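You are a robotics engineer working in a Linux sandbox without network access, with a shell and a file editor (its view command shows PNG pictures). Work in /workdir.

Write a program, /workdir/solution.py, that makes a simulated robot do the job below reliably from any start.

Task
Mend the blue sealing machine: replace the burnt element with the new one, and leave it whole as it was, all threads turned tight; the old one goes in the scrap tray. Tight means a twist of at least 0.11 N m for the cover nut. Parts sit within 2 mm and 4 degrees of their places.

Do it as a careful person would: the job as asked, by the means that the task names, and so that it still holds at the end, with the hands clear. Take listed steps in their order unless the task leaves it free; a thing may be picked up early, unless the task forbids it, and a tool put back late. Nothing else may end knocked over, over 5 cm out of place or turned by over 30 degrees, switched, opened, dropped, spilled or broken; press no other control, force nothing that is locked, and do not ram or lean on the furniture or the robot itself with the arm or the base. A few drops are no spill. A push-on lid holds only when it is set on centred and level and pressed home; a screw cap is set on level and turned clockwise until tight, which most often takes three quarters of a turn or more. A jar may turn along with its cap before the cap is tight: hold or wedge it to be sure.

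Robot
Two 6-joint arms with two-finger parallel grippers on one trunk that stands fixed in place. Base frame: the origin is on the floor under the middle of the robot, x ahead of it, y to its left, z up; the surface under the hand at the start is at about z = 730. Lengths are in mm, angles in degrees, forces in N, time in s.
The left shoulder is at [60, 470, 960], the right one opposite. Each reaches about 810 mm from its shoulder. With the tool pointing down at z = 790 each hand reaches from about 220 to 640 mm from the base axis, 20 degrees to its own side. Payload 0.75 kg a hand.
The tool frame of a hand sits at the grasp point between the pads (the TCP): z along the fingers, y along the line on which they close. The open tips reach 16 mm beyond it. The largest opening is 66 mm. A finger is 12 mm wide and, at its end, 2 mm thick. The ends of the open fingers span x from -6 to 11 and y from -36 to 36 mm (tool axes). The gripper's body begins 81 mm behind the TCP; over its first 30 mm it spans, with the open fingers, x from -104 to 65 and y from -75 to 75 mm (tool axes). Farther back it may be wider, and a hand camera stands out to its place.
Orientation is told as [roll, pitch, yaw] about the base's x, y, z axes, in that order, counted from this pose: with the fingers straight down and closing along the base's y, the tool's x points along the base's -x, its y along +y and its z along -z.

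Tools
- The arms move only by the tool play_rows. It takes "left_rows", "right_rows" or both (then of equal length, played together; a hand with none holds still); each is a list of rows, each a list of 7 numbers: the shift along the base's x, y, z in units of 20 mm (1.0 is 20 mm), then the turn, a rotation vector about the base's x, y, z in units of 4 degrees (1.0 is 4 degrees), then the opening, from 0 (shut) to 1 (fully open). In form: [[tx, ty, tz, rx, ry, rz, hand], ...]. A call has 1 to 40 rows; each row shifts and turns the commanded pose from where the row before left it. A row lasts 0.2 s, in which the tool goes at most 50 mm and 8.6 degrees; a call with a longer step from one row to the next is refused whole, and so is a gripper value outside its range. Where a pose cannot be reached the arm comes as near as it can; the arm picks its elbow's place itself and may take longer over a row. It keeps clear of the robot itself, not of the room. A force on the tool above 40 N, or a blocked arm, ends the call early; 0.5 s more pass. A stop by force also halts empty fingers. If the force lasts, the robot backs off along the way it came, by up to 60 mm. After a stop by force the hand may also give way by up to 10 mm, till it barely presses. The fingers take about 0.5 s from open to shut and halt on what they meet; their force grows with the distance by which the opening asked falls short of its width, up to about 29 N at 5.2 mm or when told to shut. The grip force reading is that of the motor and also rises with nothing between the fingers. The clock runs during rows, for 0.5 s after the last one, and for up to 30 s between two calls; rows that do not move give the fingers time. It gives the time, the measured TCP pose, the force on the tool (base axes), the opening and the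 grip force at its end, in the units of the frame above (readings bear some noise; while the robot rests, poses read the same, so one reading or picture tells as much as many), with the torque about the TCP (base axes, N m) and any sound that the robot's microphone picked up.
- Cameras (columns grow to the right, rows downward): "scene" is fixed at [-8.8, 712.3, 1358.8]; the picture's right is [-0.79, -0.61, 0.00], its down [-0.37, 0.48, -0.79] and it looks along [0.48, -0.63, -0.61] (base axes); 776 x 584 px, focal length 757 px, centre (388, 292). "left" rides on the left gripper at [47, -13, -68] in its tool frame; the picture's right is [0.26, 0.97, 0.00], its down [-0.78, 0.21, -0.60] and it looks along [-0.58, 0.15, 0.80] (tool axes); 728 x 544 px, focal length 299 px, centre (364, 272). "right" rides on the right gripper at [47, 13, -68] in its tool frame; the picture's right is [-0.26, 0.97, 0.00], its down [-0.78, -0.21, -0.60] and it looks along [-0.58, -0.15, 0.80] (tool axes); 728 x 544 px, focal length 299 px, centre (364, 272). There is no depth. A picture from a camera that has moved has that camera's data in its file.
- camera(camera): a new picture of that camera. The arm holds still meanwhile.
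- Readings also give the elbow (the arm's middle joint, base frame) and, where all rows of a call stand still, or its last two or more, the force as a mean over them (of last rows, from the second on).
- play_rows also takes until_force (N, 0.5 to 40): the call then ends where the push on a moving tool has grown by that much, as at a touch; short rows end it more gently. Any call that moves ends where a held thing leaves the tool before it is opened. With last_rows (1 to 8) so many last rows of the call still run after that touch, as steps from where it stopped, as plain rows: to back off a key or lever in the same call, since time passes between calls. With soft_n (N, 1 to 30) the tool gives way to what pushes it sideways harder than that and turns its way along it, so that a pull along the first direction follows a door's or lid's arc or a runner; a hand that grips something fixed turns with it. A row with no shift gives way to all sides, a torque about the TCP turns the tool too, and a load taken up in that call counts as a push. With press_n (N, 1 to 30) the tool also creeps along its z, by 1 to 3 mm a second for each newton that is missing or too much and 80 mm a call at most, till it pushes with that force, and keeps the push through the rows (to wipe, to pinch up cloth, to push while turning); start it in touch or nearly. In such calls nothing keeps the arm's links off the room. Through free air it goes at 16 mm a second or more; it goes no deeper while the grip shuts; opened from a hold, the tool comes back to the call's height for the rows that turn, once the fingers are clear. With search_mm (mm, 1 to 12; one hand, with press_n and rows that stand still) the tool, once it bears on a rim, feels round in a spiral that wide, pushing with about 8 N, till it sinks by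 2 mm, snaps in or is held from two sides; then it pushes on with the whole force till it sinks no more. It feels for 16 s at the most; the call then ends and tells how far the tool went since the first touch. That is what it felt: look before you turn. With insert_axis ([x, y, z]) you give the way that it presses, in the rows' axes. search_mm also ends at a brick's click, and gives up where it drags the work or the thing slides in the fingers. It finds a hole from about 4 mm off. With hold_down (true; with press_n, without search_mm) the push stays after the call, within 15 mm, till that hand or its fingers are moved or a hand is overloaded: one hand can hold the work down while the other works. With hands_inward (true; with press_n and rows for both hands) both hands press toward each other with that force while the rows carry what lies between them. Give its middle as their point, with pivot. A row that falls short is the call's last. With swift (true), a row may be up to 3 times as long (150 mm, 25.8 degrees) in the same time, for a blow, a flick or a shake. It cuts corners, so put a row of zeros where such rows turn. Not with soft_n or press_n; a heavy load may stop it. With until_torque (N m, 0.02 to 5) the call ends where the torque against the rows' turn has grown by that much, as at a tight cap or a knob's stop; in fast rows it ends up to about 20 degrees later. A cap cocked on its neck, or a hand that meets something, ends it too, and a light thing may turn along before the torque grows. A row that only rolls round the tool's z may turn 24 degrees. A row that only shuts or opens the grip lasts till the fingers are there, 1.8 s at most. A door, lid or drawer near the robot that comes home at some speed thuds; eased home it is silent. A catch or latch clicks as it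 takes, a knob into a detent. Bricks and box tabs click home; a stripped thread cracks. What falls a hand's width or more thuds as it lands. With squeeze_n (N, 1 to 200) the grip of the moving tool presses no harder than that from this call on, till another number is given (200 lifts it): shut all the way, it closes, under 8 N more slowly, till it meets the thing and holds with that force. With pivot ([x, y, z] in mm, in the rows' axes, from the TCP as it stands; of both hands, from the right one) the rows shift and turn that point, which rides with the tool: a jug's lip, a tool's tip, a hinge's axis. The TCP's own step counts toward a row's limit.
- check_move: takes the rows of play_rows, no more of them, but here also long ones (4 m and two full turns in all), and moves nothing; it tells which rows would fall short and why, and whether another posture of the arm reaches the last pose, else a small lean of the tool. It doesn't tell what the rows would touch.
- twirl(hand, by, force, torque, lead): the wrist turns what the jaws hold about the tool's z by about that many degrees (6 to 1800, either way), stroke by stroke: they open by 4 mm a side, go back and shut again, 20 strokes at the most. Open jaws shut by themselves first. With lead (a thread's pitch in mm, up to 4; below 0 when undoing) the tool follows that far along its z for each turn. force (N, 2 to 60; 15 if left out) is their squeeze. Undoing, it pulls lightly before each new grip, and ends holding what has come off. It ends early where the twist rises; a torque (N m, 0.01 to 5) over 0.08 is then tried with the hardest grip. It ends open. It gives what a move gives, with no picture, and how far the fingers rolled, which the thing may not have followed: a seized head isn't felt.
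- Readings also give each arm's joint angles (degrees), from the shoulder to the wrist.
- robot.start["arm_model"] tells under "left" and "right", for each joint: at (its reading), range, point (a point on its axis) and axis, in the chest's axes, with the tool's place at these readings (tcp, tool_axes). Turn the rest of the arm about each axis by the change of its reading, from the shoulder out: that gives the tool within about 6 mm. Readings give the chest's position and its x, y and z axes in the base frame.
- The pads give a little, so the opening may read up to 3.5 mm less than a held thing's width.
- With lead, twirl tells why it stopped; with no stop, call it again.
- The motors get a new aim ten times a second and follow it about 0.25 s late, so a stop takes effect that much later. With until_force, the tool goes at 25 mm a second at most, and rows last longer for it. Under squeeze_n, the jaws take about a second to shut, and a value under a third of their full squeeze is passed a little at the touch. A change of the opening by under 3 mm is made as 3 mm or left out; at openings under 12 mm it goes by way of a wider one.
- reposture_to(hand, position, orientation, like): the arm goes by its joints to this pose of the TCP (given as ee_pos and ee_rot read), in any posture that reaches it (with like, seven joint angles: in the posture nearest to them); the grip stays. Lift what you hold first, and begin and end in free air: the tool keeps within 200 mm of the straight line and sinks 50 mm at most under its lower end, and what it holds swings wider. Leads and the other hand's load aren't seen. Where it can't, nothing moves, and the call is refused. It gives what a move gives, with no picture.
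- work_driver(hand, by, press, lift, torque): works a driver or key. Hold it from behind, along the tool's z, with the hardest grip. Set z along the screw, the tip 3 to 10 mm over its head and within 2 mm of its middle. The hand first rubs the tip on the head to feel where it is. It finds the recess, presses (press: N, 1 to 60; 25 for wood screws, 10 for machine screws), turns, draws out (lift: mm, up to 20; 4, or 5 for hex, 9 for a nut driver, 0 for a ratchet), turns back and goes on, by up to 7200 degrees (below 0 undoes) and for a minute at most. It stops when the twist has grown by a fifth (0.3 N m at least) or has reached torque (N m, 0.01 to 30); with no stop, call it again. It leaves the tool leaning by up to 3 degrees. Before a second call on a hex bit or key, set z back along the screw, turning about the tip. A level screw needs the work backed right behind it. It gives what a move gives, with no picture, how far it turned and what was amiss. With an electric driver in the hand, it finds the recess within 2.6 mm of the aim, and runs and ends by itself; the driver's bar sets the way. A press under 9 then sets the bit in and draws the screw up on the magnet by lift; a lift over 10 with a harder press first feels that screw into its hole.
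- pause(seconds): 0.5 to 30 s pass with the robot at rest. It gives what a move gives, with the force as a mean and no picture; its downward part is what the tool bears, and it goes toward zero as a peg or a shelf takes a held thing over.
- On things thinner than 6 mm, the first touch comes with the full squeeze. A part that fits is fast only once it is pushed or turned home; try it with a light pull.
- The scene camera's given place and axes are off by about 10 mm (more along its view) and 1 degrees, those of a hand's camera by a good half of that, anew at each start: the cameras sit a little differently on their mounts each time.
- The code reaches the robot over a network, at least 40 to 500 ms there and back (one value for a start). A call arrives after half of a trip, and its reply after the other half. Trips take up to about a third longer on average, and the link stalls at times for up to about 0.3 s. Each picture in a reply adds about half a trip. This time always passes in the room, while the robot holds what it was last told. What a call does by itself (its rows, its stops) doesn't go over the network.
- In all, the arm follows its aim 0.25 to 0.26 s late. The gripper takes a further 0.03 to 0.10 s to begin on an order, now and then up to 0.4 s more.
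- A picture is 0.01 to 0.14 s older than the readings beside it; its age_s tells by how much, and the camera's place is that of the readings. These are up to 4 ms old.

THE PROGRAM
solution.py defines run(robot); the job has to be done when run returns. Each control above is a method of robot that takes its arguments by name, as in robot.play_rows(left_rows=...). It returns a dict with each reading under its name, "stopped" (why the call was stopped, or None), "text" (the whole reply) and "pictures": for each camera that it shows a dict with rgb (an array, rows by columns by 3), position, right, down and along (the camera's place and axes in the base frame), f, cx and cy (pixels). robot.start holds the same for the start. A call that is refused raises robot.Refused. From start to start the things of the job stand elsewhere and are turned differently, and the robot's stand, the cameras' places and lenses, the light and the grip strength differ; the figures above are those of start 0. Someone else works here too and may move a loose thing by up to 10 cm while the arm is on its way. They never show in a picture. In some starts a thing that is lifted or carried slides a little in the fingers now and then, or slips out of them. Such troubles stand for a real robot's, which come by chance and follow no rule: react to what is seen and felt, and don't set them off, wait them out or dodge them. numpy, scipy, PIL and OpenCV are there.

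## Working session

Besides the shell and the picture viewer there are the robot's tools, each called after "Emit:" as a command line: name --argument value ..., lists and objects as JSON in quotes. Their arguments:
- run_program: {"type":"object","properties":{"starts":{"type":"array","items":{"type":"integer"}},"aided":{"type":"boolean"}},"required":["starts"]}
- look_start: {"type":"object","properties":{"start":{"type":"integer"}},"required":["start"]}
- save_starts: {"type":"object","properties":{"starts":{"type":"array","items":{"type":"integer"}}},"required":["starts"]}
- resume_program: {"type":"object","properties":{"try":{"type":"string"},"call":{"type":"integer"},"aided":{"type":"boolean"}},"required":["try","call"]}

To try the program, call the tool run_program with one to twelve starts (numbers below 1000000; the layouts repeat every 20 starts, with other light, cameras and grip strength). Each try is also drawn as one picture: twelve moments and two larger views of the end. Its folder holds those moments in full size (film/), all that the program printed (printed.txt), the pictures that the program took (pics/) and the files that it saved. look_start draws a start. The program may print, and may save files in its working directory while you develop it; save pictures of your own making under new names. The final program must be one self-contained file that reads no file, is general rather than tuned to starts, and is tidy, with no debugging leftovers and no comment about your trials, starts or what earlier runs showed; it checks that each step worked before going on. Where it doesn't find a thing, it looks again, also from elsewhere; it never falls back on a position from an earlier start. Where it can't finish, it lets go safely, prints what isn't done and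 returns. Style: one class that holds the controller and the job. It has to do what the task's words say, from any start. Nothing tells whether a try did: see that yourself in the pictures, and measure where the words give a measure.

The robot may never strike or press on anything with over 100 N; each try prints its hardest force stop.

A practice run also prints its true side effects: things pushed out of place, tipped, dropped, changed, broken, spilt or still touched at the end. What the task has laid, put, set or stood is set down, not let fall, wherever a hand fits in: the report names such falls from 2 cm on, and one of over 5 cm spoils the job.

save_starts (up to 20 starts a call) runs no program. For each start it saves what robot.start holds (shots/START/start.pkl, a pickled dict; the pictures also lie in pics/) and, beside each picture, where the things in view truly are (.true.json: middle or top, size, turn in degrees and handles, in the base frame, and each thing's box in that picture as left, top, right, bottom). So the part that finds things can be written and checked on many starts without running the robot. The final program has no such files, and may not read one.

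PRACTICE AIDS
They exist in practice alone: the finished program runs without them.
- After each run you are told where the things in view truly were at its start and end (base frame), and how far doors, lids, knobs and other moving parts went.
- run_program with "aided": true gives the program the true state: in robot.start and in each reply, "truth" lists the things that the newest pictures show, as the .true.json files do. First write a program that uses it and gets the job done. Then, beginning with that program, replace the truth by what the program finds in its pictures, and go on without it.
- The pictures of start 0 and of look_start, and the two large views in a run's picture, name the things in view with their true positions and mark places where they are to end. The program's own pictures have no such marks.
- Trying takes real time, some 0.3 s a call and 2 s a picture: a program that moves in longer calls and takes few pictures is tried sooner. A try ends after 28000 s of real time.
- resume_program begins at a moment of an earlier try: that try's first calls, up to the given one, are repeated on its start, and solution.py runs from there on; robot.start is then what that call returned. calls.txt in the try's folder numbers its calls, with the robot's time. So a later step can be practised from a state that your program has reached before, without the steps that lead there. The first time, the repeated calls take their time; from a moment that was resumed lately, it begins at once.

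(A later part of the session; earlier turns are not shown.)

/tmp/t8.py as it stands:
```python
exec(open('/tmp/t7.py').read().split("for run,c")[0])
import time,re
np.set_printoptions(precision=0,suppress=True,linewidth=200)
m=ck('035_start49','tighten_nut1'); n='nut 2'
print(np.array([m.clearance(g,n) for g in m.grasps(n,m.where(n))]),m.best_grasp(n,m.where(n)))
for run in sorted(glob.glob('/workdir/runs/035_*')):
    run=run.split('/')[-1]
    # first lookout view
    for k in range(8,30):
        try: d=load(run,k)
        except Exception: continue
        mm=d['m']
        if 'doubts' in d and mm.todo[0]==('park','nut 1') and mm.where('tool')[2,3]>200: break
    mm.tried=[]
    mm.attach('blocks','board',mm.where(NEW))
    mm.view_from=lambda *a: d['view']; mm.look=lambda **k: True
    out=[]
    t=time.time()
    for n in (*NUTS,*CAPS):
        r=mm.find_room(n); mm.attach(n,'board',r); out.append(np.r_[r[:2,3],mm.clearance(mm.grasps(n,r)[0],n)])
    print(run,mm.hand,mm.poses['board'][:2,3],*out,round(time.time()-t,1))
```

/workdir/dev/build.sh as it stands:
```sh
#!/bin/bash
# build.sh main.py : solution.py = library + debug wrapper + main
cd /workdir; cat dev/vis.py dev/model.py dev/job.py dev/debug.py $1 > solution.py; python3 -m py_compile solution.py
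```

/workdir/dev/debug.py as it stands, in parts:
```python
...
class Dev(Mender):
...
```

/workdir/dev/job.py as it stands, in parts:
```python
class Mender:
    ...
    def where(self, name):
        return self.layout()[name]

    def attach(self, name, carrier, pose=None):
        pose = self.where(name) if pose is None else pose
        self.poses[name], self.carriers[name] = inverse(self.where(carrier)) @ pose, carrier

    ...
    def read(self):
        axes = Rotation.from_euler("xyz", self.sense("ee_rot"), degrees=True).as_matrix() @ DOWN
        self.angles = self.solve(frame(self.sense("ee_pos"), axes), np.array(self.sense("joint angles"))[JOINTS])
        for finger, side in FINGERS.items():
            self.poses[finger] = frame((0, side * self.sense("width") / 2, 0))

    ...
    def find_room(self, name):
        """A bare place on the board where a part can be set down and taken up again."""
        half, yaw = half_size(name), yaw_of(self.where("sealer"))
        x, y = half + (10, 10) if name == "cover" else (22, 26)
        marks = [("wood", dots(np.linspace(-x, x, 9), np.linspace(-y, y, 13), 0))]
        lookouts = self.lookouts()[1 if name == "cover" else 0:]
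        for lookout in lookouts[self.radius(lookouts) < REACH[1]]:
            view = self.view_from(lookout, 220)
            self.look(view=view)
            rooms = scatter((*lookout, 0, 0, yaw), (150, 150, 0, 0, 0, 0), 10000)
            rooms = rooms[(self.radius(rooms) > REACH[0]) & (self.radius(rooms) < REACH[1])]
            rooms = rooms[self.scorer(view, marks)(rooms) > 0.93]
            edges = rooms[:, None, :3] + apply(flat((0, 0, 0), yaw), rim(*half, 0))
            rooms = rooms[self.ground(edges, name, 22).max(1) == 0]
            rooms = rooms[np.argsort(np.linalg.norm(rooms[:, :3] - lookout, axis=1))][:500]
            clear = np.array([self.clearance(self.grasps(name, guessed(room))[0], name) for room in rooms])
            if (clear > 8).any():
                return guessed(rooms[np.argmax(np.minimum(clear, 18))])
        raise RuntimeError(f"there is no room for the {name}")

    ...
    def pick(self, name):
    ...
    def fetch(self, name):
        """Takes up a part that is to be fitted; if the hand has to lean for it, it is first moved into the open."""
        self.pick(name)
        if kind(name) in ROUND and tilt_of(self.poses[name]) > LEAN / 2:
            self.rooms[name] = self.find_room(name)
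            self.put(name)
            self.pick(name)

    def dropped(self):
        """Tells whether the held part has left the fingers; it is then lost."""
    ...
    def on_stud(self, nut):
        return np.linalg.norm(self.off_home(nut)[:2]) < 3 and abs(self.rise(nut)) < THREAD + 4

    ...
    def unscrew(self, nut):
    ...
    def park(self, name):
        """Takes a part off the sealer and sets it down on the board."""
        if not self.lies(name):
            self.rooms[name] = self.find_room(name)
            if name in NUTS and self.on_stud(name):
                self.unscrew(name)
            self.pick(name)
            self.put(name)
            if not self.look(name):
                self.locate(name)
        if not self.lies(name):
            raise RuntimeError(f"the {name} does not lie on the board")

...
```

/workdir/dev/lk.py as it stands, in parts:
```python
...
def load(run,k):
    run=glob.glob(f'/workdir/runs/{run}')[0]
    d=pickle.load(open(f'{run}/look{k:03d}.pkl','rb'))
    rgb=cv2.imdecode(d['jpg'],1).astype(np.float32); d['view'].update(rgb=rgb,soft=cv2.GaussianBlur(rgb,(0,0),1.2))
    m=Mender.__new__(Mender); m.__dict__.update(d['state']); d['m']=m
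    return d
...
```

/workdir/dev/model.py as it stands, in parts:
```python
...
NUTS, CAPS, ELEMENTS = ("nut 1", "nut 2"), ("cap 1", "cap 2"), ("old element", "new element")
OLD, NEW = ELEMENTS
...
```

```bash
cd /workdir; python3 - <<'E'
j=open('dev/job.py').read()
def rep(s,a,b):
    assert s.count(a)==1,(a,s.count(a)); return s.replace(a,b)
j=rep(j,"np.minimum(clear, 18)","np.minimum(clear, 13)")
j=rep(j,'''            self.rooms[name] = self.find_room(name)
            if name in NUTS and self.on_stud(name):
                self.unscrew(name)
            self.pick(name)
''','''            if name in NUTS and self.on_stud(name):
                self.unscrew(name)
            self.rooms[name] = self.find_room(name)
            self.pick(name)
''')
open('dev/job.py','w').write(j)
E
python3 /tmp/t8.py
cat > dev/m4.py <<'E'


def resumed(robot):
    import glob
    for f in glob.glob("/workdir/runs/*/*.pkl"):
        if "/look" in f or not any(w in f for w in WANT):
            continue
        d = _pickle.load(open(f, "rb"))
        now = d["state"]["now"]
        if abs(now["t"] - robot.start["t"]) < 3 and np.linalg.norm(np.subtract(now[d["state"]["hand"] + "_ee_pos"], robot.start[d["state"]["hand"] + "_ee_pos"])) < 2:
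            print("resumed", f)
            return Dev(robot, f[len("/workdir/runs/"):-4])
    raise SystemExit("no checkpoint")


WANT = ["035_start50/park_cap1.", "035_start49/tighten_nut1.", "035_start47/"]


def run(robot):
    d = resumed(robot)
    if d.where(NEW)[2, 3] > 10 and d.carriers[NEW] == "board":
        d.attach("blocks", "board", d.where(NEW))
    d.todo = d.todo[:1]
    d.run()
E
bash dev/build.sh dev/m4.py; grep -E "^==" runs/035_start47/log.txt | cut -c1-150; ls runs/035_start47 | grep -v look
```

```text
[ -5. -19. -19. -15. -19.  -6. -13.   7. -28. -15. -16. -27. -21.  -7. -28. -13.   3. -18.] 7
035_start40 left [376. 197.] [-74.  67.  14.] [-74.  19.  14.] [-72. 113.  14.] [-73. 157.  14.] 1.5
035_start41 left [389. 252.] [-74.  63.  14.] [-74.  12.  14.] [-73. 109.  13.] [-72. 153.  14.] 1.8
035_start42 left [381. 193.] [-74.  63.  14.] [-74.  12.  14.] [-73. 109.  13.] [-76. 151.  13.] 2.1
035_start43 left [366. 175.] [-74.  63.  14.] [-74.  12.  14.] [-73. 109.  13.] [-76. 151.  13.] 2.0
035_start44 left [388. 144.] [-74.  63.  14.] [-74.  12.  14.] [-73. 109.  13.] [-153.  124.   16.] 1.8
035_start45 left [377. 187.] [-74.  63.  14.] [-74.  12.  14.] [-73. 109.  13.] [-76. 151.  13.] 1.7
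035_start46 left [394. 197.] [-74.  67.  14.] [-74.  19.  14.] [-72. 113.  14.] [-73. 157.  14.] 2.1
035_start47 right [ 420. -147.] [-74.  63.  14.] [-74.  12.  14.] [-73. 109.  13.] [-153.   -7.   16.] 0.5
035_start48 right [ 436. -167.] [-73.  51.  13.] [-73. 101.  13.] [-75.   4.  14.] [-151.   20.   16.] 0.5
035_start49 left [386. 200.] [-74.  63.  14.] [-74.  12.  14.] [-73. 109.  13.] [-76. 151.  13.] 1.6
035_start50 right [ 434. -158.] [-74.  63.  14.] [-74.  12.  14.] [-73. 109.  13.] [-153.    2.   16.] 0.5
035_start58 right [ 422. -149.] [-152.   52.   27.] [-80. -17.  13.] [-74.  63.  16.] [-72. 105.  13.] 0.8
== checkpoint calibrate_arm 19 52.3
== checkpoint locate_tray 23 61.5
== checkpoint locate_newelement 27 73.6
== checkpoint park_nut1 139 272.3
== checkpoint park_nut2 270 497.5
== checkpoint park_cover 297 553.1
== checkpoint park_cap1 320 592.1
== checkpoint park_cap2 342 631.6
== checkpoint scrap_oldelement 374 695.9
== checkpoint fit_newelement 399 744.5
== checkpoint fit_cap1 426 785.6
== MISHAP fit ('cap 2',) RuntimeError('the cap 2 is not where it was') approach <- pick <- fit <- wrapped
== checkpoint mishap1 430 791.9
== MISHAP fit ('cap 2',) RuntimeError('a move was stopped in row 3 (right hand): the force on the tool passed its limit at 40 N (the readings are from
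== checkpoint mishap2 442 810.5
== MISHAP fit ('cap 2',) RuntimeError('a move was stopped in row 3 (right hand): the force on the tool passed its limit at 40 N (the readings are from
== checkpoint mishap3 455 829.7
== MISHAP fit ('cap 2',) RuntimeError('a move was stopped in row 3 (right hand): the force on the tool passed its limit at 40 N (the readings are from
== checkpoint mishap4 466 846.1
== MISHAP fit ('cap 2',) RuntimeError('a move was stopped in row 3 (right hand): the force on the tool passed its limit at 40 N (the readings are from
== checkpoint mishap5 477 863.1
== MISHAP fit ('cap 2',) RuntimeError('a move was stopped in row 3 (right hand): the force on the tool passed its limit at 42 N (the readings are from
== checkpoint mishap6 490 882.3
calibrate_arm.pkl
calls.txt
film
film.png
fit_cap1.pkl
fit_newelement.pkl
locate_newelement.pkl
locate_tray.pkl
log.txt
mishap1.pkl
mishap2.pkl
mishap3.pkl
mishap4.pkl
mishap5.pkl
mishap6.pkl
park_cap1.pkl
park_cap2.pkl
park_cover.pkl
park_nut1.pkl
park_nut2.pkl
pics
printed.txt
scrap_oldelement.pkl
solution.py
```

Emit:
resume_program --try "035_start50" --call 307 --aided true

```text
start 50: the program ran to its end; ended at 598 s after 29 calls; force stops 0; side effects: none; picture: runs/036_start50/film.png
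truly, at the start (base frame, mm): new element middle [315.0, -50.0, 756.0], turned -90.0 degrees; non-stick cover middle [430.0, -160.0, 803.0], turned -90.0 degrees; terminal cap middle [430.0, -72.0, 815.0], turned -90.0 degrees; terminal cap middle [430.0, -248.0, 815.0], turned -90.0 degrees; cover nut middle [402.0, -118.0, 807.0], turned -90.0 degrees; cover nut middle [458.0, -202.0, 807.0], turned -90.0 degrees; burnt element middle [430.0, -160.0, 805.0], turned -90.0 degrees; scrap tray top [310.0, -330.0, 744.0], turned -90.0 degrees; sealing machine arm middle [430.0, -412.0, 843.0], turned to 178.0 degrees (shut 0.0, open 178.0); scrap tray middle [310.0, -330.0, 751.0], turned -90.0 degrees; blue sealing machine middle [426.0, -160.0, 794.0], turned -90.0 degrees; sealer repair work board middle [355.0, -180.0, 742.0], turned -90.0 degrees; sealer repair leaflet middle [695.0, -189.0, 863.0], turned -98.0 degrees
truly, at the end (base frame, mm): new element middle [315.0, -50.0, 756.0], turned -90.0 degrees; non-stick cover middle [343.0, -543.0, 746.0], turned -85.0 degrees; terminal cap middle [276.0, -107.0, 748.0], turned -85.0 degrees; terminal cap middle [347.0, -179.0, 748.0], turned 5.0 degrees; cover nut middle [352.0, -94.0, 748.0], turned 147.0 degrees; cover nut middle [274.0, -150.0, 748.0], turned 116.0 degrees; burnt element middle [419.0, -162.0, 805.0], turned -85.0 degrees; scrap tray top [310.0, -330.0, 744.0], turned -90.0 degrees; blue sealing machine middle [414.0, -162.0, 794.0], turned -85.0 degrees; sealer repair work board middle [355.0, -180.0, 742.0], turned -90.0 degrees; sealing machine arm middle [442.0, -413.0, 843.0], turned to 178.0 degrees (shut 0.0, open 178.0); scrap tray middle [310.0, -330.0, 751.0], turned -90.0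 degrees; kitchen scale tare button middle [514.0, 445.0, 779.0], slid to -0.0 (shut 0.0, open 2.0); sealer repair leaflet middle [695.0, -189.0, 863.0], turned -98.0 degrees; marker pen middle [510.0, 630.0, 769.0], turned -172.0 degrees; kitchen scale middle [600.0, 500.0, 769.0], turned -90.0 degrees
truly, parts that move: sealing machine arm turns from 0 (shut) to 178 (open) degrees: 178 at the start, 178 to 178 on the way, 178 at the end; kitchen scale tare button slides from 0 (shut) to 2 (open) mm: -0 at the start, -0 to -0 on the way, -0 at the end
resumed /workdir/runs/035_start50/park_cap1.pkl
The sealer is mended.
```

Emit:
resume_program --try "035_start47" --call 430 --aided true

```text
start 47: the program ran to its end; ended at 890 s after 55 calls; force stops 1, the hardest at 42 N; side effects: none; picture: runs/037_start47/film.png
truly, at the start (base frame, mm): new element middle [315.0, -50.0, 756.0], turned -90.0 degrees; non-stick cover middle [430.0, -160.0, 803.0], turned -90.0 degrees; terminal cap middle [430.0, -72.0, 815.0], turned -90.0 degrees; terminal cap middle [430.0, -248.0, 815.0], turned -90.0 degrees; cover nut middle [402.0, -118.0, 807.0], turned -90.0 degrees; cover nut middle [458.0, -202.0, 807.0], turned -90.0 degrees; burnt element middle [430.0, -160.0, 805.0], turned -90.0 degrees; scrap tray top [310.0, -330.0, 744.0], turned -90.0 degrees; sealing machine arm middle [430.0, -412.0, 843.0], turned to 178.0 degrees (shut 0.0, open 178.0); scrap tray middle [310.0, -330.0, 751.0], turned -90.0 degrees; blue sealing machine middle [426.0, -160.0, 794.0], turned -90.0 degrees; sealer repair work board middle [355.0, -180.0, 742.0], turned -90.0 degrees; sealer repair leaflet middle [673.0, -128.0, 863.0], turned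 -95.0 degrees
truly, at the end (base frame, mm): new element middle [417.0, -161.0, 805.0], turned -84.0 degrees; non-stick cover middle [342.0, -543.0, 746.0], turned -84.0 degrees; terminal cap middle [409.0, -73.0, 815.0], turned -84.0 degrees; terminal cap middle [426.0, -248.0, 815.0], turned -139.0 degrees; cover nut middle [351.0, -90.0, 748.0], turned 131.0 degrees; cover nut middle [274.0, -162.0, 748.0], turned 145.0 degrees; burnt element middle [310.0, -328.0, 746.0], turned -89.0 degrees; scrap tray top [310.0, -330.0, 744.0], turned -90.0 degrees; blue sealing machine middle [413.0, -161.0, 794.0], turned -84.0 degrees; sealer repair work board middle [355.0, -180.0, 742.0], turned -90.0 degrees; sealing machine arm middle [443.0, -412.0, 843.0], turned to 178.0 degrees (shut 0.0, open 178.0); scrap tray middle [310.0, -330.0, 751.0], turned -90.0 degrees; sealer repair leaflet middle [673.0, -128.0, 863.0], turned -95.0 degrees; kitchen scale tare button middle [514.0, 445.0, 779.0], slid to -0.0 (shut 0.0, open 2.0); marker pen middle [510.0, 630.0, 769.0], turned -172.0 degrees; kitchen scale middle [600.0, 500.0, 769.0], turned -90.0 degrees
truly, parts that move: sealing machine arm turns from 0 (shut) to 178 (open) degrees: 178 at the start, 178 to 178 on the way, 178 at the end; kitchen scale tare button slides from 0 (shut) to 2 (open) mm: -0 at the start, -0 to -0 on the way, -0 at the end
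resumed /workdir/runs/035_start47/mishap1.pkl
mishap t=806 call 440 fit cap 2 something is in the way
mishap t=825 call 451 fit cap 2 something is in the way
The sealer is mended.
```

Emit:
resume_program --try "035_start49" --call 623 --aided true

```text
start 49: the program ran to its end; ended at 1318 s after 58 calls; force stops 0; side effects: none; picture: runs/038_start49/film.png
truly, at the start (base frame, mm): new element middle [265.0, 300.0, 756.0], turned -90.0 degrees; non-stick cover middle [380.0, 190.0, 803.0], turned -90.0 degrees; terminal cap middle [380.0, 278.0, 815.0], turned -90.0 degrees; terminal cap middle [380.0, 102.0, 815.0], turned -90.0 degrees; cover nut middle [352.0, 232.0, 807.0], turned -90.0 degrees; cover nut middle [408.0, 148.0, 807.0], turned -90.0 degrees; burnt element middle [380.0, 190.0, 805.0], turned -90.0 degrees; scrap tray top [260.0, 20.0, 744.0], turned -90.0 degrees; blue sealing machine middle [376.0, 190.0, 794.0], turned -90.0 degrees; sealer repair work board middle [305.0, 170.0, 742.0], turned -90.0 degrees; sealer repair leaflet middle [613.0, 214.0, 863.0], turned -92.0 degrees; sealing machine arm middle [380.0, -62.0, 843.0], turned to 178.0 degrees (shut 0.0, open 178.0)
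truly, at the end (base frame, mm): new element middle [369.0, 194.0, 805.0], turned -85.0 degrees; non-stick cover middle [368.0, 194.0, 803.0], turned -85.0 degrees; terminal cap middle [362.0, 281.0, 815.0], turned -87.0 degrees; terminal cap middle [376.0, 106.0, 815.0], turned -89.0 degrees; cover nut middle [338.0, 233.0, 807.0], turned 121.0 degrees; cover nut middle [282.0, 249.0, 751.0], turned 117.0 degrees; burnt element middle [260.0, 19.0, 746.0], turned -90.0 degrees; blue sealing machine middle [365.0, 193.0, 794.0], turned -85.0 degrees; sealer repair work board middle [305.0, 170.0, 742.0], turned -90.0 degrees; scrap tray middle [260.0, 20.0, 751.0], turned -90.0 degrees; sealing machine arm middle [389.0, -58.0, 843.0], turned to 178.0 degrees (shut 0.0, open 178.0); sealer repair leaflet middle [613.0, 214.0, 863.0], turned -92.0 degrees
truly, parts that move: sealing machine arm turns from 0 (shut) to 178 (open) degrees: 178 at the start, 178 to 178 on the way, 178 at the end
resumed /workdir/runs/035_start49/tighten_nut1.pkl
mishap t=1240 call 652 tighten nut 2 the nut 2 is not where it was
mishap t=1260 call 659 tighten nut 2 the nut 2 is not where it was
mishap t=1282 call 666 tighten nut 2 the nut 2 is not where it was
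mishap t=1294 call 671 tighten nut 2 row 26 steps farther than a row can; nothing moved
mishap t=1294 call 672 recover row 1 steps farther than a row can; nothing moved
mishap t=1312 call 679 tighten nut 2 the nut 2 is not where it was
Stopped because the nut 2 is not where it was. Not done: tighten nut 2
```

```bash
cd /workdir; sed -n 1,22p runs/036_start50/log.txt | cut -c1-200 | tail -12; echo; cut -c1-210 runs/037_start47/log.txt | head -48; echo; cut -c1-210 runs/038_start49/log.txt | head -75
```

```text
look 71 [318] board:0.91/141[-0.17  0.    0.03] sealer:0.91/141[0.01 0.05 0.03]
      . [319] t=569.1 p=[  0.27 -89.96  86.85] yaw=-90.1 tilt=[0.22 0.01] F=[-1.0, -0.4, 1.5] M=[0.02, -0.04, -0.05] w=26.9 g=0.1 lag=[ 0.37  0.74 -0.16  0.06  0.17 -0.59]
      . [320] t=570.3 p=[ -1.55 -87.63  83.97] yaw=-90.4 tilt=[-0.28  0.32] F=[-4.4, -2.7, 1.0] M=[-0.11, 0.03, 0.01] w=26.9 g=0.0 lag=[ 0.42  0.64 -0.86 -0.05  0.47 -0.21]
      . [321] t=571.4 p=[  0.46 -87.67  85.92] yaw=-89.9 tilt=[0.02 0.1 ] F=[1.8, 0.6, -3.1] M=[0.0, 0.12, -0.14] w=26.9 g=0.1 lag=[ 0.45 -0.62 -0.46 -0.15  0.35 -0.45]
look 72 [322] board:0.87/138[-0.09  0.02  0.07] sealer:0.87/138[-0.18 -0.63  0.04]
   [323] heard: pop
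      . [323] t=572.9 p=[  0.58 -86.49  87.87] yaw=-89.7 tilt=[ 0.05 -0.22] F=[-0.4, -2.0, 0.4] M=[0.07, -0.01, 0.04] w=15.0 g=33.2 lag=[ 0.23 -0.51 -0.18  0.19 -0.2  -0.55]
      . [324] t=574.1 p=[  0.3  -86.18  90.47] yaw=-89.8 tilt=[-0.05 -0.13] F=[-1.3, -1.6, -5.6] M=[0.0, -0.13, 0.14] w=15.0 g=32.7 lag=[ 0.01 -0.93 -0.59  0.11 -0.35 -0.01]
      . [325] t=575.2 p=[  4.32 -83.4   97.65] yaw=-89.9 tilt=[0.76 0.47] F=[-2.3, -0.5, -3.9] M=[0.0, -0.11, 0.11] w=15.0 g=33.0 lag=[-0.01 -1.04 -0.22  0.15 -0.14  0.  ]
      . [326] t=578.2 p=[  0.23 -88.08 114.5 ] yaw=-89.4 tilt=[ 0.37 -0.47] F=[-0.8, -0.7, -3.9] M=[0.11, -0.09, 0.05] w=15.0 g=33.5 lag=[-0.07 -0.69 -0.75  0.17  0.34 -0.1 ]
      . [327] t=584.8 p=[-69.99  -9.45  41.6 ] yaw=-0.3 tilt=[0.23 0.71] F=[0.3, 0.6, 1.9] M=[-0.09, 0.07, -0.08] w=15.0 g=33.0 lag=[ 0.63  0.44  0.33 -0.47 -0.05  0.33]
look 73 [328] board:0.00/13[ 0. -0. -0.] sealer:0.00/13[0. 0. 0.] cap 2:0.79/29[-0.24 -0.23  1.35]

      . [431] t=794.6 p=[-72.56  -8.47 142.55] yaw=-0.2 tilt=[0.64 0.62] F=[0.1, 0.3, -5.0] M=[0.02, -0.09, -0.08] w=27.1 g=0.2 lag=[ 0.15 -0.36 -0.81 -0.28  0.38  0.1 ]
      . [432] t=796.3 p=[-63.85  -6.23 144.82] yaw=0.4 tilt=[-0.26  0.2 ] F=[-6.3, -5.4, 0.0] M=[0.01, -0.11, -0.07] w=65.9 g=0.0 lag=[-0.39  0.81 -0.52 -0.31  0.27 -0.02]
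look 98 [433] board:0.61/304[-0.23 -0.05  0.01] sealer:0.76/279[-0.   -0.37 -0.23] cap 2:0.00/25[0. 0. 0.]
spot 99 [433] cap 2 in board of 2 0.92 [-113.08   32.31    2.27] yaw -0.0 tilt 0.0
look 100 [433] board:0.85/310[-0.21 -0.08  0.04] sealer:0.76/279[-0.05 -0.4  -0.26] cap 2:0.93/31[0.02 0.46 0.05]
      . [434] t=800.3 p=[-93.79  42.15  46.93] yaw=-0.8 tilt=[ 0.15 -0.01] F=[1.1, -0.2, 3.5] M=[-0.11, 0.06, -0.01] w=27.1 g=0.1 lag=[ 0.18  1.09  0.43 -0.3  -0.34  0.05]
look 101 [435] board:0.56/153[0.63 0.38 0.09] sealer:0.46/113[ 0.54 -1.16 -1.22] cap 2:0.85/40[-0.4   0.06  0.  ]
      . [436] t=801.9 p=[-98.2   42.67  31.78] yaw=-0.1 tilt=[-0.18  0.  ] F=[-0.8, -0.5, 2.5] M=[0.01, -0.07, -0.06] w=27.1 g=0.0 lag=[ 0.17  0.79  0.21 -0.14 -0.16 -0.25]
      . [437] t=803.2 p=[-98.32  41.97  31.96] yaw=0.3 tilt=[-0.18 -0.29] F=[-0.5, -1.4, -4.4] M=[0.1, 0.03, -0.16] w=27.1 g=0.1 lag=[ 0.06 -0.51 -0.45 -0.36 -0.18 -0.1 ]
      . [438] t=804.5 p=[-97.04  43.72  32.06] yaw=-0.3 tilt=[0.12 0.3 ] F=[-0.9, -0.9, -3.6] M=[-0.08, 0.04, 0.14] w=27.1 g=0.0 lag=[-0.2  -0.54 -0.64 -0.11  0.21  0.45]
look 102 [439] board:0.76/116[0.29 0.47 0.03] sealer:0.69/74[ 1.   -1.14 -1.27] cap 2:0.87/43[-0.01 -0.06 -0.03]
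      . [440] t=806.0 p=[-94.38  46.48  28.  ] yaw=-0.1 tilt=[0.58 0.6 ] F=[-6.3, -8.2, 17.1] M=[0.03, 0.32, -0.08] w=26.2 g=0.0 lag=[-0.25  1.77 -0.18 -0.41 -0.58 -0.39]
== MISHAP fit ('cap 2',) RuntimeError('something is in the way') move <- settle <- approach <- pick <- fetch <- fit <- wrapped
   truth new(417,-161,805;-84;0) cover(342,-543,746;-84;0) cap(409,-73,815;-84;0) cap(317,-127,748;-1;0) nut(351,-90,748;131;0) nut(274,-162,748;145;0) old(310,-328,746;-89;0) sealer(413,-161,794;-84;0) tray(31
== checkpoint mishap2 440 806.0
      . [441] t=807.3 p=[-94.14  46.87  28.01] yaw=-0.1 tilt=[0.48 0.6 ] F=[-5.2, -8.6, 9.2] M=[0.12, -0.01, 0.08] w=26.7 g=0.1 lag=[ 0.02 -0.09  0.18 -0.11 -0.16  0.11]
      . [442] t=811.8 p=[-96.14  45.2  138.42] yaw=0.1 tilt=[0.   0.14] F=[-0.6, -0.9, -5.1] M=[0.12, 0.0, 0.05] w=27.1 g=0.1 lag=[-0.15 -1.17 -0.92 -0.26  0.51  0.51]
      . [443] t=813.6 p=[-87.79  41.96 143.95] yaw=0.1 tilt=[-0.2 -0.1] F=[-5.4, -7.0, -0.3] M=[0.07, 0.0, -0.11] w=65.9 g=0.1 lag=[-0.15  0.15 -1.18 -0.34  0.54 -0.16]
look 103 [444] board:0.89/300[-1.05 -0.32  0.11] sealer:0.81/275[ 0.43 -0.8  -0.37] cap 2:1.00/25[ 0.27 -0.5   0.02]
      . [445] t=819.0 p=[-92.02  43.38  44.53] yaw=-45.8 tilt=[0.8  0.33] F=[1.3, 0.5, 3.0] M=[-0.09, 0.03, -0.06] w=27.1 g=0.1 lag=[ 0.19  0.06  0.44  0.16  0.65 -0.35]
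look 104 [446] board:0.74/96[-0.07  0.12  0.12] sealer:0.66/55[ 0.43 -1.85 -1.11] cap 2:0.85/41[ 0.36  0.85 -0.03]
      . [447] t=820.5 p=[-95.17  43.71  32.82] yaw=-45.3 tilt=[-0.04 -0.11] F=[0.8, 1.0, 3.0] M=[-0.09, 0.0, -0.07] w=27.1 g=0.1 lag=[ 0.29 -0.06  0.82  0.23 -0.19 -0.64]
      . [448] t=821.8 p=[-95.27  44.29  31.81] yaw=-44.9 tilt=[0.12 0.03] F=[4.5, 5.1, -3.5] M=[-0.05, 0.09, -0.06] w=27.1 g=0.1 lag=[ 0.29 -1.44  0.81  0.32 -0.06 -0.6 ]
      . [449] t=823.1 p=[-97.76  42.8   31.44] yaw=-44.8 tilt=[-0.3  -0.11] F=[4.9, 7.0, -5.2] M=[-0.05, -0.01, -0.08] w=27.1 g=0.0 lag=[ 0.28 -1.    0.43  0.12  0.04  0.  ]
look 105 [450] board:0.79/45[0.16 0.01 0.05] sealer:0.21/2[0.14 0.01 0.02] cap 2:0.78/43[-0.29 -0.15  0.  ]
      . [451] t=824.6 p=[-94.83  45.49  28.17] yaw=-44.9 tilt=[0.57 0.76] F=[-2.1, -3.1, 16.4] M=[0.04, 0.22, 0.11] w=25.8 g=0.0 lag=[ 0.32  1.71  0.03 -0.3  -0.41  0.39]
== MISHAP fit ('cap 2',) RuntimeError('something is in the way') move <- settle <- approach <- pick <- fetch <- fit <- wrapped
   truth new(417,-161,805;-84;0) cover(342,-543,746;-84;0) cap(409,-73,815;-84;0) cap(317,-127,748;-1;0) nut(351,-90,748;131;0) nut(274,-162,748;145;0) old(310,-328,746;-89;0) sealer(413,-161,794;-84;0) tray(31
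== checkpoint mishap3 451 824.6
      . [452] t=825.9 p=[-94.94  45.48  28.26] yaw=-44.8 tilt=[0.64 0.69] F=[1.3, 1.1, 8.9] M=[-0.01, 0.11, -0.04] w=26.2 g=0.0 lag=[-0.06  0.02 -0.02  0.14 -0.01 -0.06]
      . [453] t=830.4 p=[-99.47  42.34 136.87] yaw=-44.7 tilt=[-0.37 -0.18] F=[0.7, 0.2, -5.6] M=[0.09, 0.04, 0.06] w=27.1 g=0.1 lag=[-0.07 -1.22 -1.18 -0.03  0.19  0.11]
      . [454] t=834.1 p=[-86.74  43.63 145.53] yaw=0.0 tilt=[ 0.74 -0.37] F=[-4.0, -6.1, -0.2] M=[0.06, 0.04, -0.16] w=65.9 g=0.0 lag=[-0.62  0.23 -1.31  0.64  0.4  -1.15]
look 106 [455] board:0.88/299[-1.75 -0.32  0.08] sealer:0.81/273[ 1.28 -0.06 -0.49] cap 2:0.98/25[ 0.12 -0.11  0.03]
      . [456] t=839.2 p=[-92.02  42.24  45.33] yaw=45.1 tilt=[0.36 0.38] F=[0.6, 1.0, 3.3] M=[-0.11, 0.03, 0.07] w=27.1 g=0.0 lag=[0.26 0.32 0.31 0.15 0.36 0.44]
look 107 [457] board:0.75/127[ 0.74 -0.37 -0.  ] sealer:0.67/86[-0.45 -1.29  0.15] cap 2:0.91/41[-0.23 -0.53  0.12]
      . [458] t=840.8 p=[-93.9   40.68  32.64] yaw=44.9 tilt=[0.4  0.17] F=[1.3, 0.6, 2.5] M=[0.01, 0.07, 0.07] w=27.1 g=0.1 lag=[0.64 0.37 0.07 0.21 0.66 0.5 ]
      . [459] t=842.1 p=[-97.77  42.11  31.32] yaw=44.7 tilt=[-0.47 -0.26] F=[-4.6, -6.2, 3.3] M=[0.01, -0.07, 0.08] w=27.1 g=0.0 lag=[ 0.46  0.03 -0.21  0.21 -0.03  0.41]
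      . [460] t=843.3 p=[-96.43  42.89  30.98] yaw=45.5 tilt=[ 0.05 -0.03] F=[6.3, 7.2, -4.2] M=[0.01, 0.07, -0.16] w=27.1 g=0.1 lag=[ 0.42 -1.26  0.4   0.04  0.22  0.07]
look 108 [461] board:0.64/104[ 0.84  0.02 -0.08] sealer:0.42/61[ 4.16 -3.96 -0.79] cap 2:0.85/43[-0.04  0.03 -0.04]
      . [462] t=844.9 p=[-98.14  42.92  19.02] yaw=45.1 tilt=[-0.03  0.1 ] F=[1.6, 2.8, 1.7] M=[-0.14, 0.01, 0.12] w=27.1 g=0.0 lag=[-0.12  0.55  0.16  0.33  0.17  0.58]
      . [463] t=846.1 p=[-98.22  42.32  18.91] yaw=45.1 tilt=[-0.03 -0.05] F=[-4.3, -4.7, 2.7] M=[0.05, 0.05, 0.05] w=27.1 g=0.0 lag=[-0.22  0.66 -0.57 -0.03  0.34  0.55]
      . [464] t=847.6 p=[-97.88  42.68  18.51] yaw=45.1 tilt=[-0.03 -0.05] F=[-4.3, -6.2, 3.6] M=[0.09, 0.0, 0.01] w=27.1 g=0.1 lag=[-0.32  0.64 -0.69  0.11  0.42  0.22]
look 109 [465] board:0.77/46[-0.01 -0.01  0.02] sealer:0.00/0[0. 0. 0.] cap 2:0.77/46[-0.4  -0.04 -0.  ]
      . [466] t=849.3 p=[-96.94  42.36  18.97] yaw=45.2 tilt=[ 0.15 -0.09] F=[-5.1, -6.0, 2.6] M=[0.11, 0.03, 0.01] w=15.1 g=25.2 lag=[-0.25  0.56 -0.44  0.25  0.29  0.3 ]
      . [467] t=852.2 p=[-97.28  43.2   34.14] yaw=45.2 tilt=[0.02 0.03] F=[-0.4, 0.1, -5.2] M=[0.06, -0.1, -0.01] w=15.1 g=24.7 lag=[-0.25 -0.8  -0.43  0.05  0.39  0.28]
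      . [469] t=862.0 p=[  1.15 -85.42 107.85] yaw=-90.2 tilt=[-0.55 -0.5 ] F=[-0.7, 0.1, 2.2] M=[0.0, 0.11, -0.06] w=15.1 g=25.3 lag=[-0.68  0.06  1.34  0.6  -1.16 -0.21]
look 110 [470] board:0.91/178[ 0.33  0.07 -0.06] sealer:0.88/178[ 0.47 -0.2  -0.03] cap 2:0.95/31[0.09 0.18 0.46]
      . [471] t=863.6 p=[ -0.18 -87.72  93.43] yaw=-90.2 tilt=[-0.39 -0.24] F=[0.8, 0.6, 2.5] M=[-0.1, 0.06, -0.05] w=15.1 g=24.8 lag=[-0.48  0.02  0.68  0.55 -0.26 -0.6 ]

      . [624] t=1184.6 p=[-43.17 115.62 148.88] yaw=-0.0 tilt=[ 0.74 -0.22] F=[5.0, -4.2, 0.0] M=[0.0, 0.12, 0.16] w=65.9 g=0.1 lag=[-0.15 -0.25  0.52 -0.12 -0.17 -0.31]
look 133 [625] board:0.88/246[-0.18 -0.12 -0.17] sealer:0.87/198[ 0.27 -0.54 -0.24] nut 2:0.93/48[0.49 0.2  0.06]
      . [626] t=1191.7 p=[-63.75 111.96  48.7 ] yaw=-0.3 tilt=[21.59 -0.65] F=[0.1, -0.1, 3.8] M=[0.09, 0.01, 0.03] w=31.7 g=0.0 lag=[ 0.18  0.96  1.02 -1.88 -0.03  2.38]
look 134 [627] board:0.87/165[ 0.09 -0.09 -0.05] sealer:0.84/90[ 1.1  -0.85  0.11] nut 2:0.91/76[-1.07 -0.79  0.16]
      . [628] t=1193.8 p=[-61.33 116.11  34.88] yaw=0.9 tilt=[21.64 -0.03] F=[0.8, 2.3, 3.0] M=[-0.08, 0.04, -0.09] w=31.7 g=0.0 lag=[ 0.21  0.71  0.08  0.9   0.01 -1.26]
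      . [629] t=1195.1 p=[-61.53 115.66  37.49] yaw=0.4 tilt=[21.33  0.19] F=[0.4, 1.0, -4.3] M=[-0.1, -0.01, -0.03] w=31.7 g=0.0 lag=[ 0.62  0.    0.1  -1.9  -0.2   1.78]
      . [630] t=1196.5 p=[-62.99 116.56  33.69] yaw=-0.3 tilt=[21.68 -0.03] F=[-0.7, 1.0, 2.5] M=[0.1, -0.03, -0.01] w=31.7 g=0.1 lag=[ 0.57  0.54  0.19  2.2   0.02 -1.67]
look 135 [631] board:0.85/156[ 0.07 -0.13 -0.16] sealer:0.77/78[ 0.76 -0.72 -0.37] nut 2:0.94/78[0.   0.4  0.01]
      . [632] t=1198.5 p=[-60.24 116.1   21.08] yaw=0.1 tilt=[21.25  0.02] F=[-4.0, 2.1, 4.4] M=[0.1, -0.02, -0.02] w=31.7 g=0.0 lag=[-0.22  0.74 -0.47  0.46 -0.05 -0.64]
      . [633] t=1199.8 p=[-56.6  114.34  24.81] yaw=0.3 tilt=[21.58 -0.37] F=[-1.1, 0.2, -4.3] M=[-0.1, 0.01, 0.02] w=31.7 g=0.2 lag=[-0.02  0.09 -0.44 -0.16  0.2  -0.12]
      . [634] t=1201.2 p=[-55.79 114.94  23.63] yaw=0.3 tilt=[21.84 -0.11] F=[1.0, 1.1, 2.9] M=[-0.07, 0.06, -0.07] w=31.7 g=0.0 lag=[ 0.36  1.    0.02  0.58  0.06 -0.62]
look 136 [635] board:0.76/161[ 0.21 -0.12 -0.17] sealer:0.67/80[ 0.82 -1.1  -0.31] nut 2:0.85/81[-0.02 -0.64 -0.11]
      . [636] t=1203.2 p=[-56.56 116.21  22.98] yaw=0.7 tilt=[21.54  0.12] F=[0.2, 1.9, 2.3] M=[-0.12, 0.01, 0.0] w=20.9 g=33.0 lag=[ 0.46  0.84 -0.02 -0.62  0.08  0.1 ]
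      . [637] t=1206.2 p=[-56.31 114.33  40.79] yaw=0.4 tilt=[22.1  -0.06] F=[5.6, -3.3, -4.3] M=[0.09, -0.01, -0.08] w=20.9 g=32.8 lag=[-0.04 -0.2   0.06  0.98 -0.13 -1.79]
      . [638] t=1211.6 p=[-84.85  58.61 218.59] yaw=-0.5 tilt=[-0.93 -0.  ] F=[-5.9, 3.6, -1.1] M=[-0.01, -0.13, 0.1] w=20.9 g=33.0 lag=[-0.43  0.75 -0.66  0.23 -0.21 -1.42]
look 137 [639] board:0.76/66[ 0.08 -0.23 -0.07] sealer:0.76/66[ 0.6   0.38 -0.05]
      . [640] t=1218.9 p=[-92.17  58.83  40.6 ] yaw=-0.5 tilt=[21.5  -0.24] F=[0.8, -1.6, 3.7] M=[0.12, -0.01, 0.0] w=20.9 g=33.2 lag=[-0.04  0.88  0.03  0.36 -0.05  0.16]
look 138 [641] board:0.76/86[-0.09  0.19 -0.21] sealer:0.76/86[-1.83 -0.87 -0.89] nut 2:0.85/67[-0.18 -0.08 -0.16]
      . [642] t=1221.0 p=[-87.13  57.32  33.8 ] yaw=1.0 tilt=[21.88 -0.09] F=[-2.4, 6.1, 14.7] M=[0.06, 0.15, -0.12] w=20.9 g=33.2 lag=[ 0.42  1.7  -0.35 -0.46 -0.52  1.35]
      . [643] t=1222.3 p=[-85.4   56.61  30.91] yaw=1.0 tilt=[22.23  0.11] F=[3.0, 1.8, 14.4] M=[0.24, -0.01, 0.04] w=20.5 g=33.1 lag=[ 0.79  0.83  0.67  0.51 -0.69  0.1 ]
      . [644] t=1224.7 p=[-84.57  57.88  23.38] yaw=1.8 tilt=[22.01  0.17] F=[9.4, 2.7, 16.6] M=[0.27, -0.1, 0.11] w=20.5 g=33.0 lag=[ 1.19  1.03  1.02  0.17 -0.6   0.38]
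      . [645] t=1226.0 p=[-84.34  58.    23.48] yaw=2.6 tilt=[21.94  0.26] F=[3.5, 2.5, 4.3] M=[-0.06, -0.06, 0.0] w=20.5 g=32.9 lag=[ 0.07  0.01  0.08 -0.42 -0.06 -0.27]
      . [646] t=1227.6 p=[-86.76  55.54  22.52] yaw=2.1 tilt=[21.51 -0.29] F=[0.0, -0.5, 0.5] M=[0.06, -0.07, 0.09] w=31.7 g=0.1 lag=[-0.15 -0.07  0.09 -0.79  0.6   0.1 ]
      . [647] t=1229.5 p=[-89.2   56.62  41.46] yaw=2.0 tilt=[21.31  0.1 ] F=[1.9, -1.8, -4.9] M=[0.03, -0.02, 0.07] w=31.7 g=0.0 lag=[-0.36 -1.17 -0.24 -0.07  0.6  -0.86]
      . [648] t=1231.9 p=[-92.81  61.51 144.42] yaw=1.4 tilt=[20.93  0.21] F=[-0.1, -0.2, -6.1] M=[-0.08, -0.03, 0.0] w=31.7 g=0.0 lag=[ 0.06  0.01 -1.35 -0.56  0.29  0.34]
      . [649] t=1236.7 p=[-82.06  55.1  147.14] yaw=-0.3 tilt=[ 0.11 -0.23] F=[-5.1, 2.7, -0.4] M=[-0.03, -0.1, 0.08] w=65.5 g=0.0 lag=[-0.97  0.66 -0.32 -0.04  0.14 -0.73]
look 139 [650] board:0.67/288[ 0.17 -0.13 -0.05] sealer:0.69/242[1.17 0.22 0.7 ] nut 2:0.58/46[9.   2.99 0.04]
      . [651] t=1240.2 p=[-76.83  61.04  48.54] yaw=-0.2 tilt=[-0.18 -0.31] F=[0.9, -1.4, 3.4] M=[0.07, 0.04, 0.0] w=31.7 g=0.0 lag=[ 0.11  0.74  0.5  -0.56 -0.24  0.51]
look 140 [652] board:0.71/220[-0.1   0.25  0.07] sealer:0.87/148[-0.9   0.21 -0.02] nut 2:0.37/72[0.21 0.17 0.07]
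== MISHAP tighten ('nut 2',) RuntimeError('the nut 2 is not where it was') approach <- pick <- fetch <- tighten <- wrapped
   truth new(369,194,805;-85;0) cover(368,194,803;-85;0) cap(362,281,815;-87;0) cap(376,106,815;-89;0) nut(338,233,807;121;0) nut(282,249,751;117;49) old(260,19,746;-90;0) sealer(365,193,794;-85;0) tray(260,20,
== checkpoint mishap2 652 1240.2
      . [653] t=1242.1 p=[-77.03  60.18  48.34] yaw=0.0 tilt=[-0.32 -0.76] F=[-1.3, -0.2, -2.1] M=[0.01, 0.14, 0.08] w=31.7 g=0.0 lag=[ 0.08 -0.06  0.05 -0.61  0.11  0.37]
      . [654] t=1246.1 p=[-75.88  60.54 147.03] yaw=0.1 tilt=[ 0.1  -0.71] F=[0.1, 1.4, -5.1] M=[-0.11, -0.03, -0.08] w=31.7 g=0.1 lag=[ 0.08 -0.35 -0.25 -0.18 -0.02  0.12]
      . [655] t=1248.1 p=[-70.91  61.87 144.74] yaw=-0.3 tilt=[0.13 0.21] F=[-6.0, 3.1, -0.2] M=[-0.12, -0.03, 0.1] w=65.5 g=0.0 lag=[-0.28  0.61 -0.36 -0.31  0.11 -0.32]
look 141 [656] board:0.70/288[-0.07 -0.1  -0.08] sealer:0.72/239[1.17 0.17 0.67] nut 2:0.58/49[-0.33 -0.04  0.02]
      . [658] t=1260.0 p=[-78.27  62.38  48.8 ] yaw=179.5 tilt=[-0.02  0.57] F=[0.9, -0.2, 3.0] M=[0.08, 0.06, -0.04] w=31.7 g=0.1 lag=[ 0.16  0.75  0.72  0.33 -1.05 -0.06]
look 142 [659] board:0.56/142[-0.21  0.03 -0.16] sealer:0.73/70[0.82 0.24 0.4 ] nut 2:0.40/73[ 0.59 -0.17  0.13]
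== MISHAP tighten ('nut 2',) RuntimeError('the nut 2 is not where it was') approach <- pick <- fetch <- tighten <- wrapped
   truth new(369,194,805;-85;0) cover(368,194,803;-85;0) cap(362,281,815;-87;0) cap(376,106,815;-89;0) nut(338,233,807;121;0) nut(282,249,751;117;49) old(260,19,746;-90;0) sealer(365,193,794;-85;0) tray(260,20,
== checkpoint mishap3 659 1260.0
      . [660] t=1261.8 p=[-77.1   61.72  49.72] yaw=179.6 tilt=[0.06 0.68] F=[0.1, 1.0, -1.6] M=[0.07, 0.07, -0.08] w=31.7 g=0.1 lag=[-0.02 -0.03  0.45  0.24 -0.57 -0.23]
      . [661] t=1265.7 p=[-75.65  60.56 147.31] yaw=179.8 tilt=[0.48 0.3 ] F=[0.4, -0.2, -5.2] M=[-0.11, -0.05, 0.03] w=31.7 g=0.1 lag=[ 0.03 -0.36 -0.09  0.33 -0.22 -0.66]
      . [663] t=1276.1 p=[-68.81  59.39 145.12] yaw=0.4 tilt=[-0.34 -0.22] F=[-1.1, 2.0, -0.3] M=[0.02, 0.1, -0.08] w=65.5 g=0.1 lag=[ 0.13  0.09  0.51 -0.26 -0.49  0.41]
look 143 [664] board:0.68/290[ 0.5  -0.22  0.  ] sealer:0.71/241[0.8  0.41 0.71] nut 2:0.55/49[-0.28  0.12  0.03]
      . [665] t=1282.5 p=[-91.59  58.99  43.87] yaw=-0.2 tilt=[21.02 -0.3 ] F=[0.0, -1.0, 4.2] M=[0.1, 0.0, -0.03] w=31.7 g=0.1 lag=[ 0.64  0.19  1.06 -1.16  0.21  1.74]
look 144 [666] board:0.58/182[-0.37  0.29 -0.02] sealer:0.79/108[-1.54  0.09 -0.38] nut 2:0.28/74[2.75 0.62 0.1 ]
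== MISHAP tighten ('nut 2',) RuntimeError('the nut 2 is not where it was') approach <- pick <- fetch <- tighten <- wrapped
   truth new(369,194,805;-85;0) cover(368,194,803;-85;0) cap(362,281,815;-87;0) cap(376,106,815;-89;0) nut(338,233,807;121;0) nut(282,249,751;117;49) old(260,19,746;-90;0) sealer(365,193,794;-85;0) tray(260,20,
== checkpoint mishap4 666 1282.5
      . [667] t=1284.5 p=[-92.22  59.56  44.16] yaw=0.3 tilt=[20.83 -0.34] F=[-2.0, 3.5, -1.3] M=[-0.1, 0.02, -0.07] w=31.7 g=0.0 lag=[-0.02  0.04  0.03 -0.67 -0.15  0.13]
      . [668] t=1288.8 p=[-91.24  59.08 146.59] yaw=0.6 tilt=[20.87 -0.39] F=[0.4, 0.4, -4.6] M=[-0.16, 0.05, 0.14] w=31.7 g=0.1 lag=[ 0.17 -0.54 -0.09 -0.31 -0.13 -0.46]
      . [669] t=1293.8 p=[-72.09  62.99 144.56] yaw=-0.0 tilt=[-0.07  0.49] F=[-4.3, 2.9, 0.5] M=[0.06, -0.09, 0.05] w=65.5 g=0.0 lag=[-0.26  0.59 -0.37  0.18 -0.23 -0.66]
look 145 [670] board:0.70/286[-0.02 -0.14 -0.05] sealer:0.73/238[0.96 0.28 0.7 ] nut 2:0.55/48[ 0.03 -0.06  0.02]
== MISHAP tighten ('nut 2',) Refused('row 26 steps farther than a row can; nothing moved') _answer <- call <- call <- steer <- steer <- follow <- move <- travel <- approach <- pick <- fetch <- tighten <- wrappe
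   truth new(369,194,805;-85;0) cover(368,194,803;-85;0) cap(362,281,815;-87;0) cap(376,106,815;-89;0) nut(338,233,807;121;0) nut(282,249,751;117;49) old(260,19,746;-90;0) sealer(365,193,794;-85;0) tray(260,20,
== checkpoint mishap5 671 1293.8
== MISHAP recover () Refused('row 1 steps farther than a row can; nothing moved') _answer <- call <- call <- steer <- steer <- press <- recover <- wrapped
   truth new(369,194,805;-85;0) cover(368,194,803;-85;0) cap(362,281,815;-87;0) cap(376,106,815;-89;0) nut(338,233,807;121;0) nut(282,249,751;117;49) old(260,19,746;-90;0) sealer(365,193,794;-85;0) tray(260,20,
== checkpoint mishap6 672 1293.8
      . [673] t=1296.5 p=[-72.05  62.15 144.88] yaw=-0.1 tilt=[-0.21  0.54] F=[-5.9, 2.8, -0.1] M=[-0.04, -0.09, 0.13] w=31.7 g=0.0 lag=[ 0.02 -0.04  0.07 -0.17 -0.02  0.22]
      . [674] t=1297.8 p=[-71.91  62.44 145.  ] yaw=-0.1 tilt=[-0.21  0.64] F=[-2.8, 2.8, -0.7] M=[-0.05, 0.03, 0.07] w=31.7 g=0.0 lag=[ 0.03 -0.2   0.03 -0.09 -0.05  0.18]
      . [675] t=1299.8 p=[-71.22  61.32 145.09] yaw=-0.2 tilt=[-0.41  0.04] F=[0.5, -1.5, -1.3] M=[0.06, -0.01, 0.03] w=65.5 g=0.1 lag=[ 0.   -0.89  0.67 -0.07 -0.52  0.21]
look 146 [676] board:0.70/288[ 0.05 -0.13 -0.05] sealer:0.72/240[1.28 0.27 0.74] nut 2:0.57/48[ 0.34 -0.04  0.02]
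      . [678] t=1312.3 p=[-90.64  60.98  44.71] yaw=-179.7 tilt=[21.35 -0.19] F=[0.0, -2.1, 3.8] M=[0.11, 0.0, -0.02] w=31.7 g=0.1 lag=[ 0.21  0.59  0.72 -0.78 -0.13  1.01]
look 147 [679] board:0.32/81[ 0.35 -0.03  0.04] sealer:0.29/15[-2.34  3.55  0.  ] nut 2:0.33/66[0.66 0.56 0.07]
== MISHAP tighten ('nut 2',) RuntimeError('the nut 2 is not where it was') approach <- pick <- fetch <- tighten <- wrapped
   truth new(369,194,805;-85;0) cover(368,194,803;-85;0) cap(362,281,815;-87;0) cap(376,106,815;-89;0) nut(338,233,807;121;0) nut(282,249,751;117;49) old(260,19,746;-90;0) sealer(365,193,794;-85;0) tray(260,20,
== checkpoint mishap7 679 1312.3
      . [680] t=1314.1 p=[-90.9   61.76  44.11] yaw=-179.3 tilt=[21.2  -0.09] F=[-1.9, 1.9, -2.5] M=[-0.13, -0.02, -0.01] w=31.7 g=0.1 lag=[ 0.07 -0.07  0.07 -0.62 -0.13  0.24]
      . [681] t=1318.3 p=[-89.71  61.76 148.33] yaw=-179.1 tilt=[21.64 -0.41] F=[0.6, -0.5, -5.1] M=[-0.11, -0.06, 0.04] w=31.7 g=0.0 lag=[ 0.16 -0.06 -0.35  0.2  -0.01 -0.78]
```

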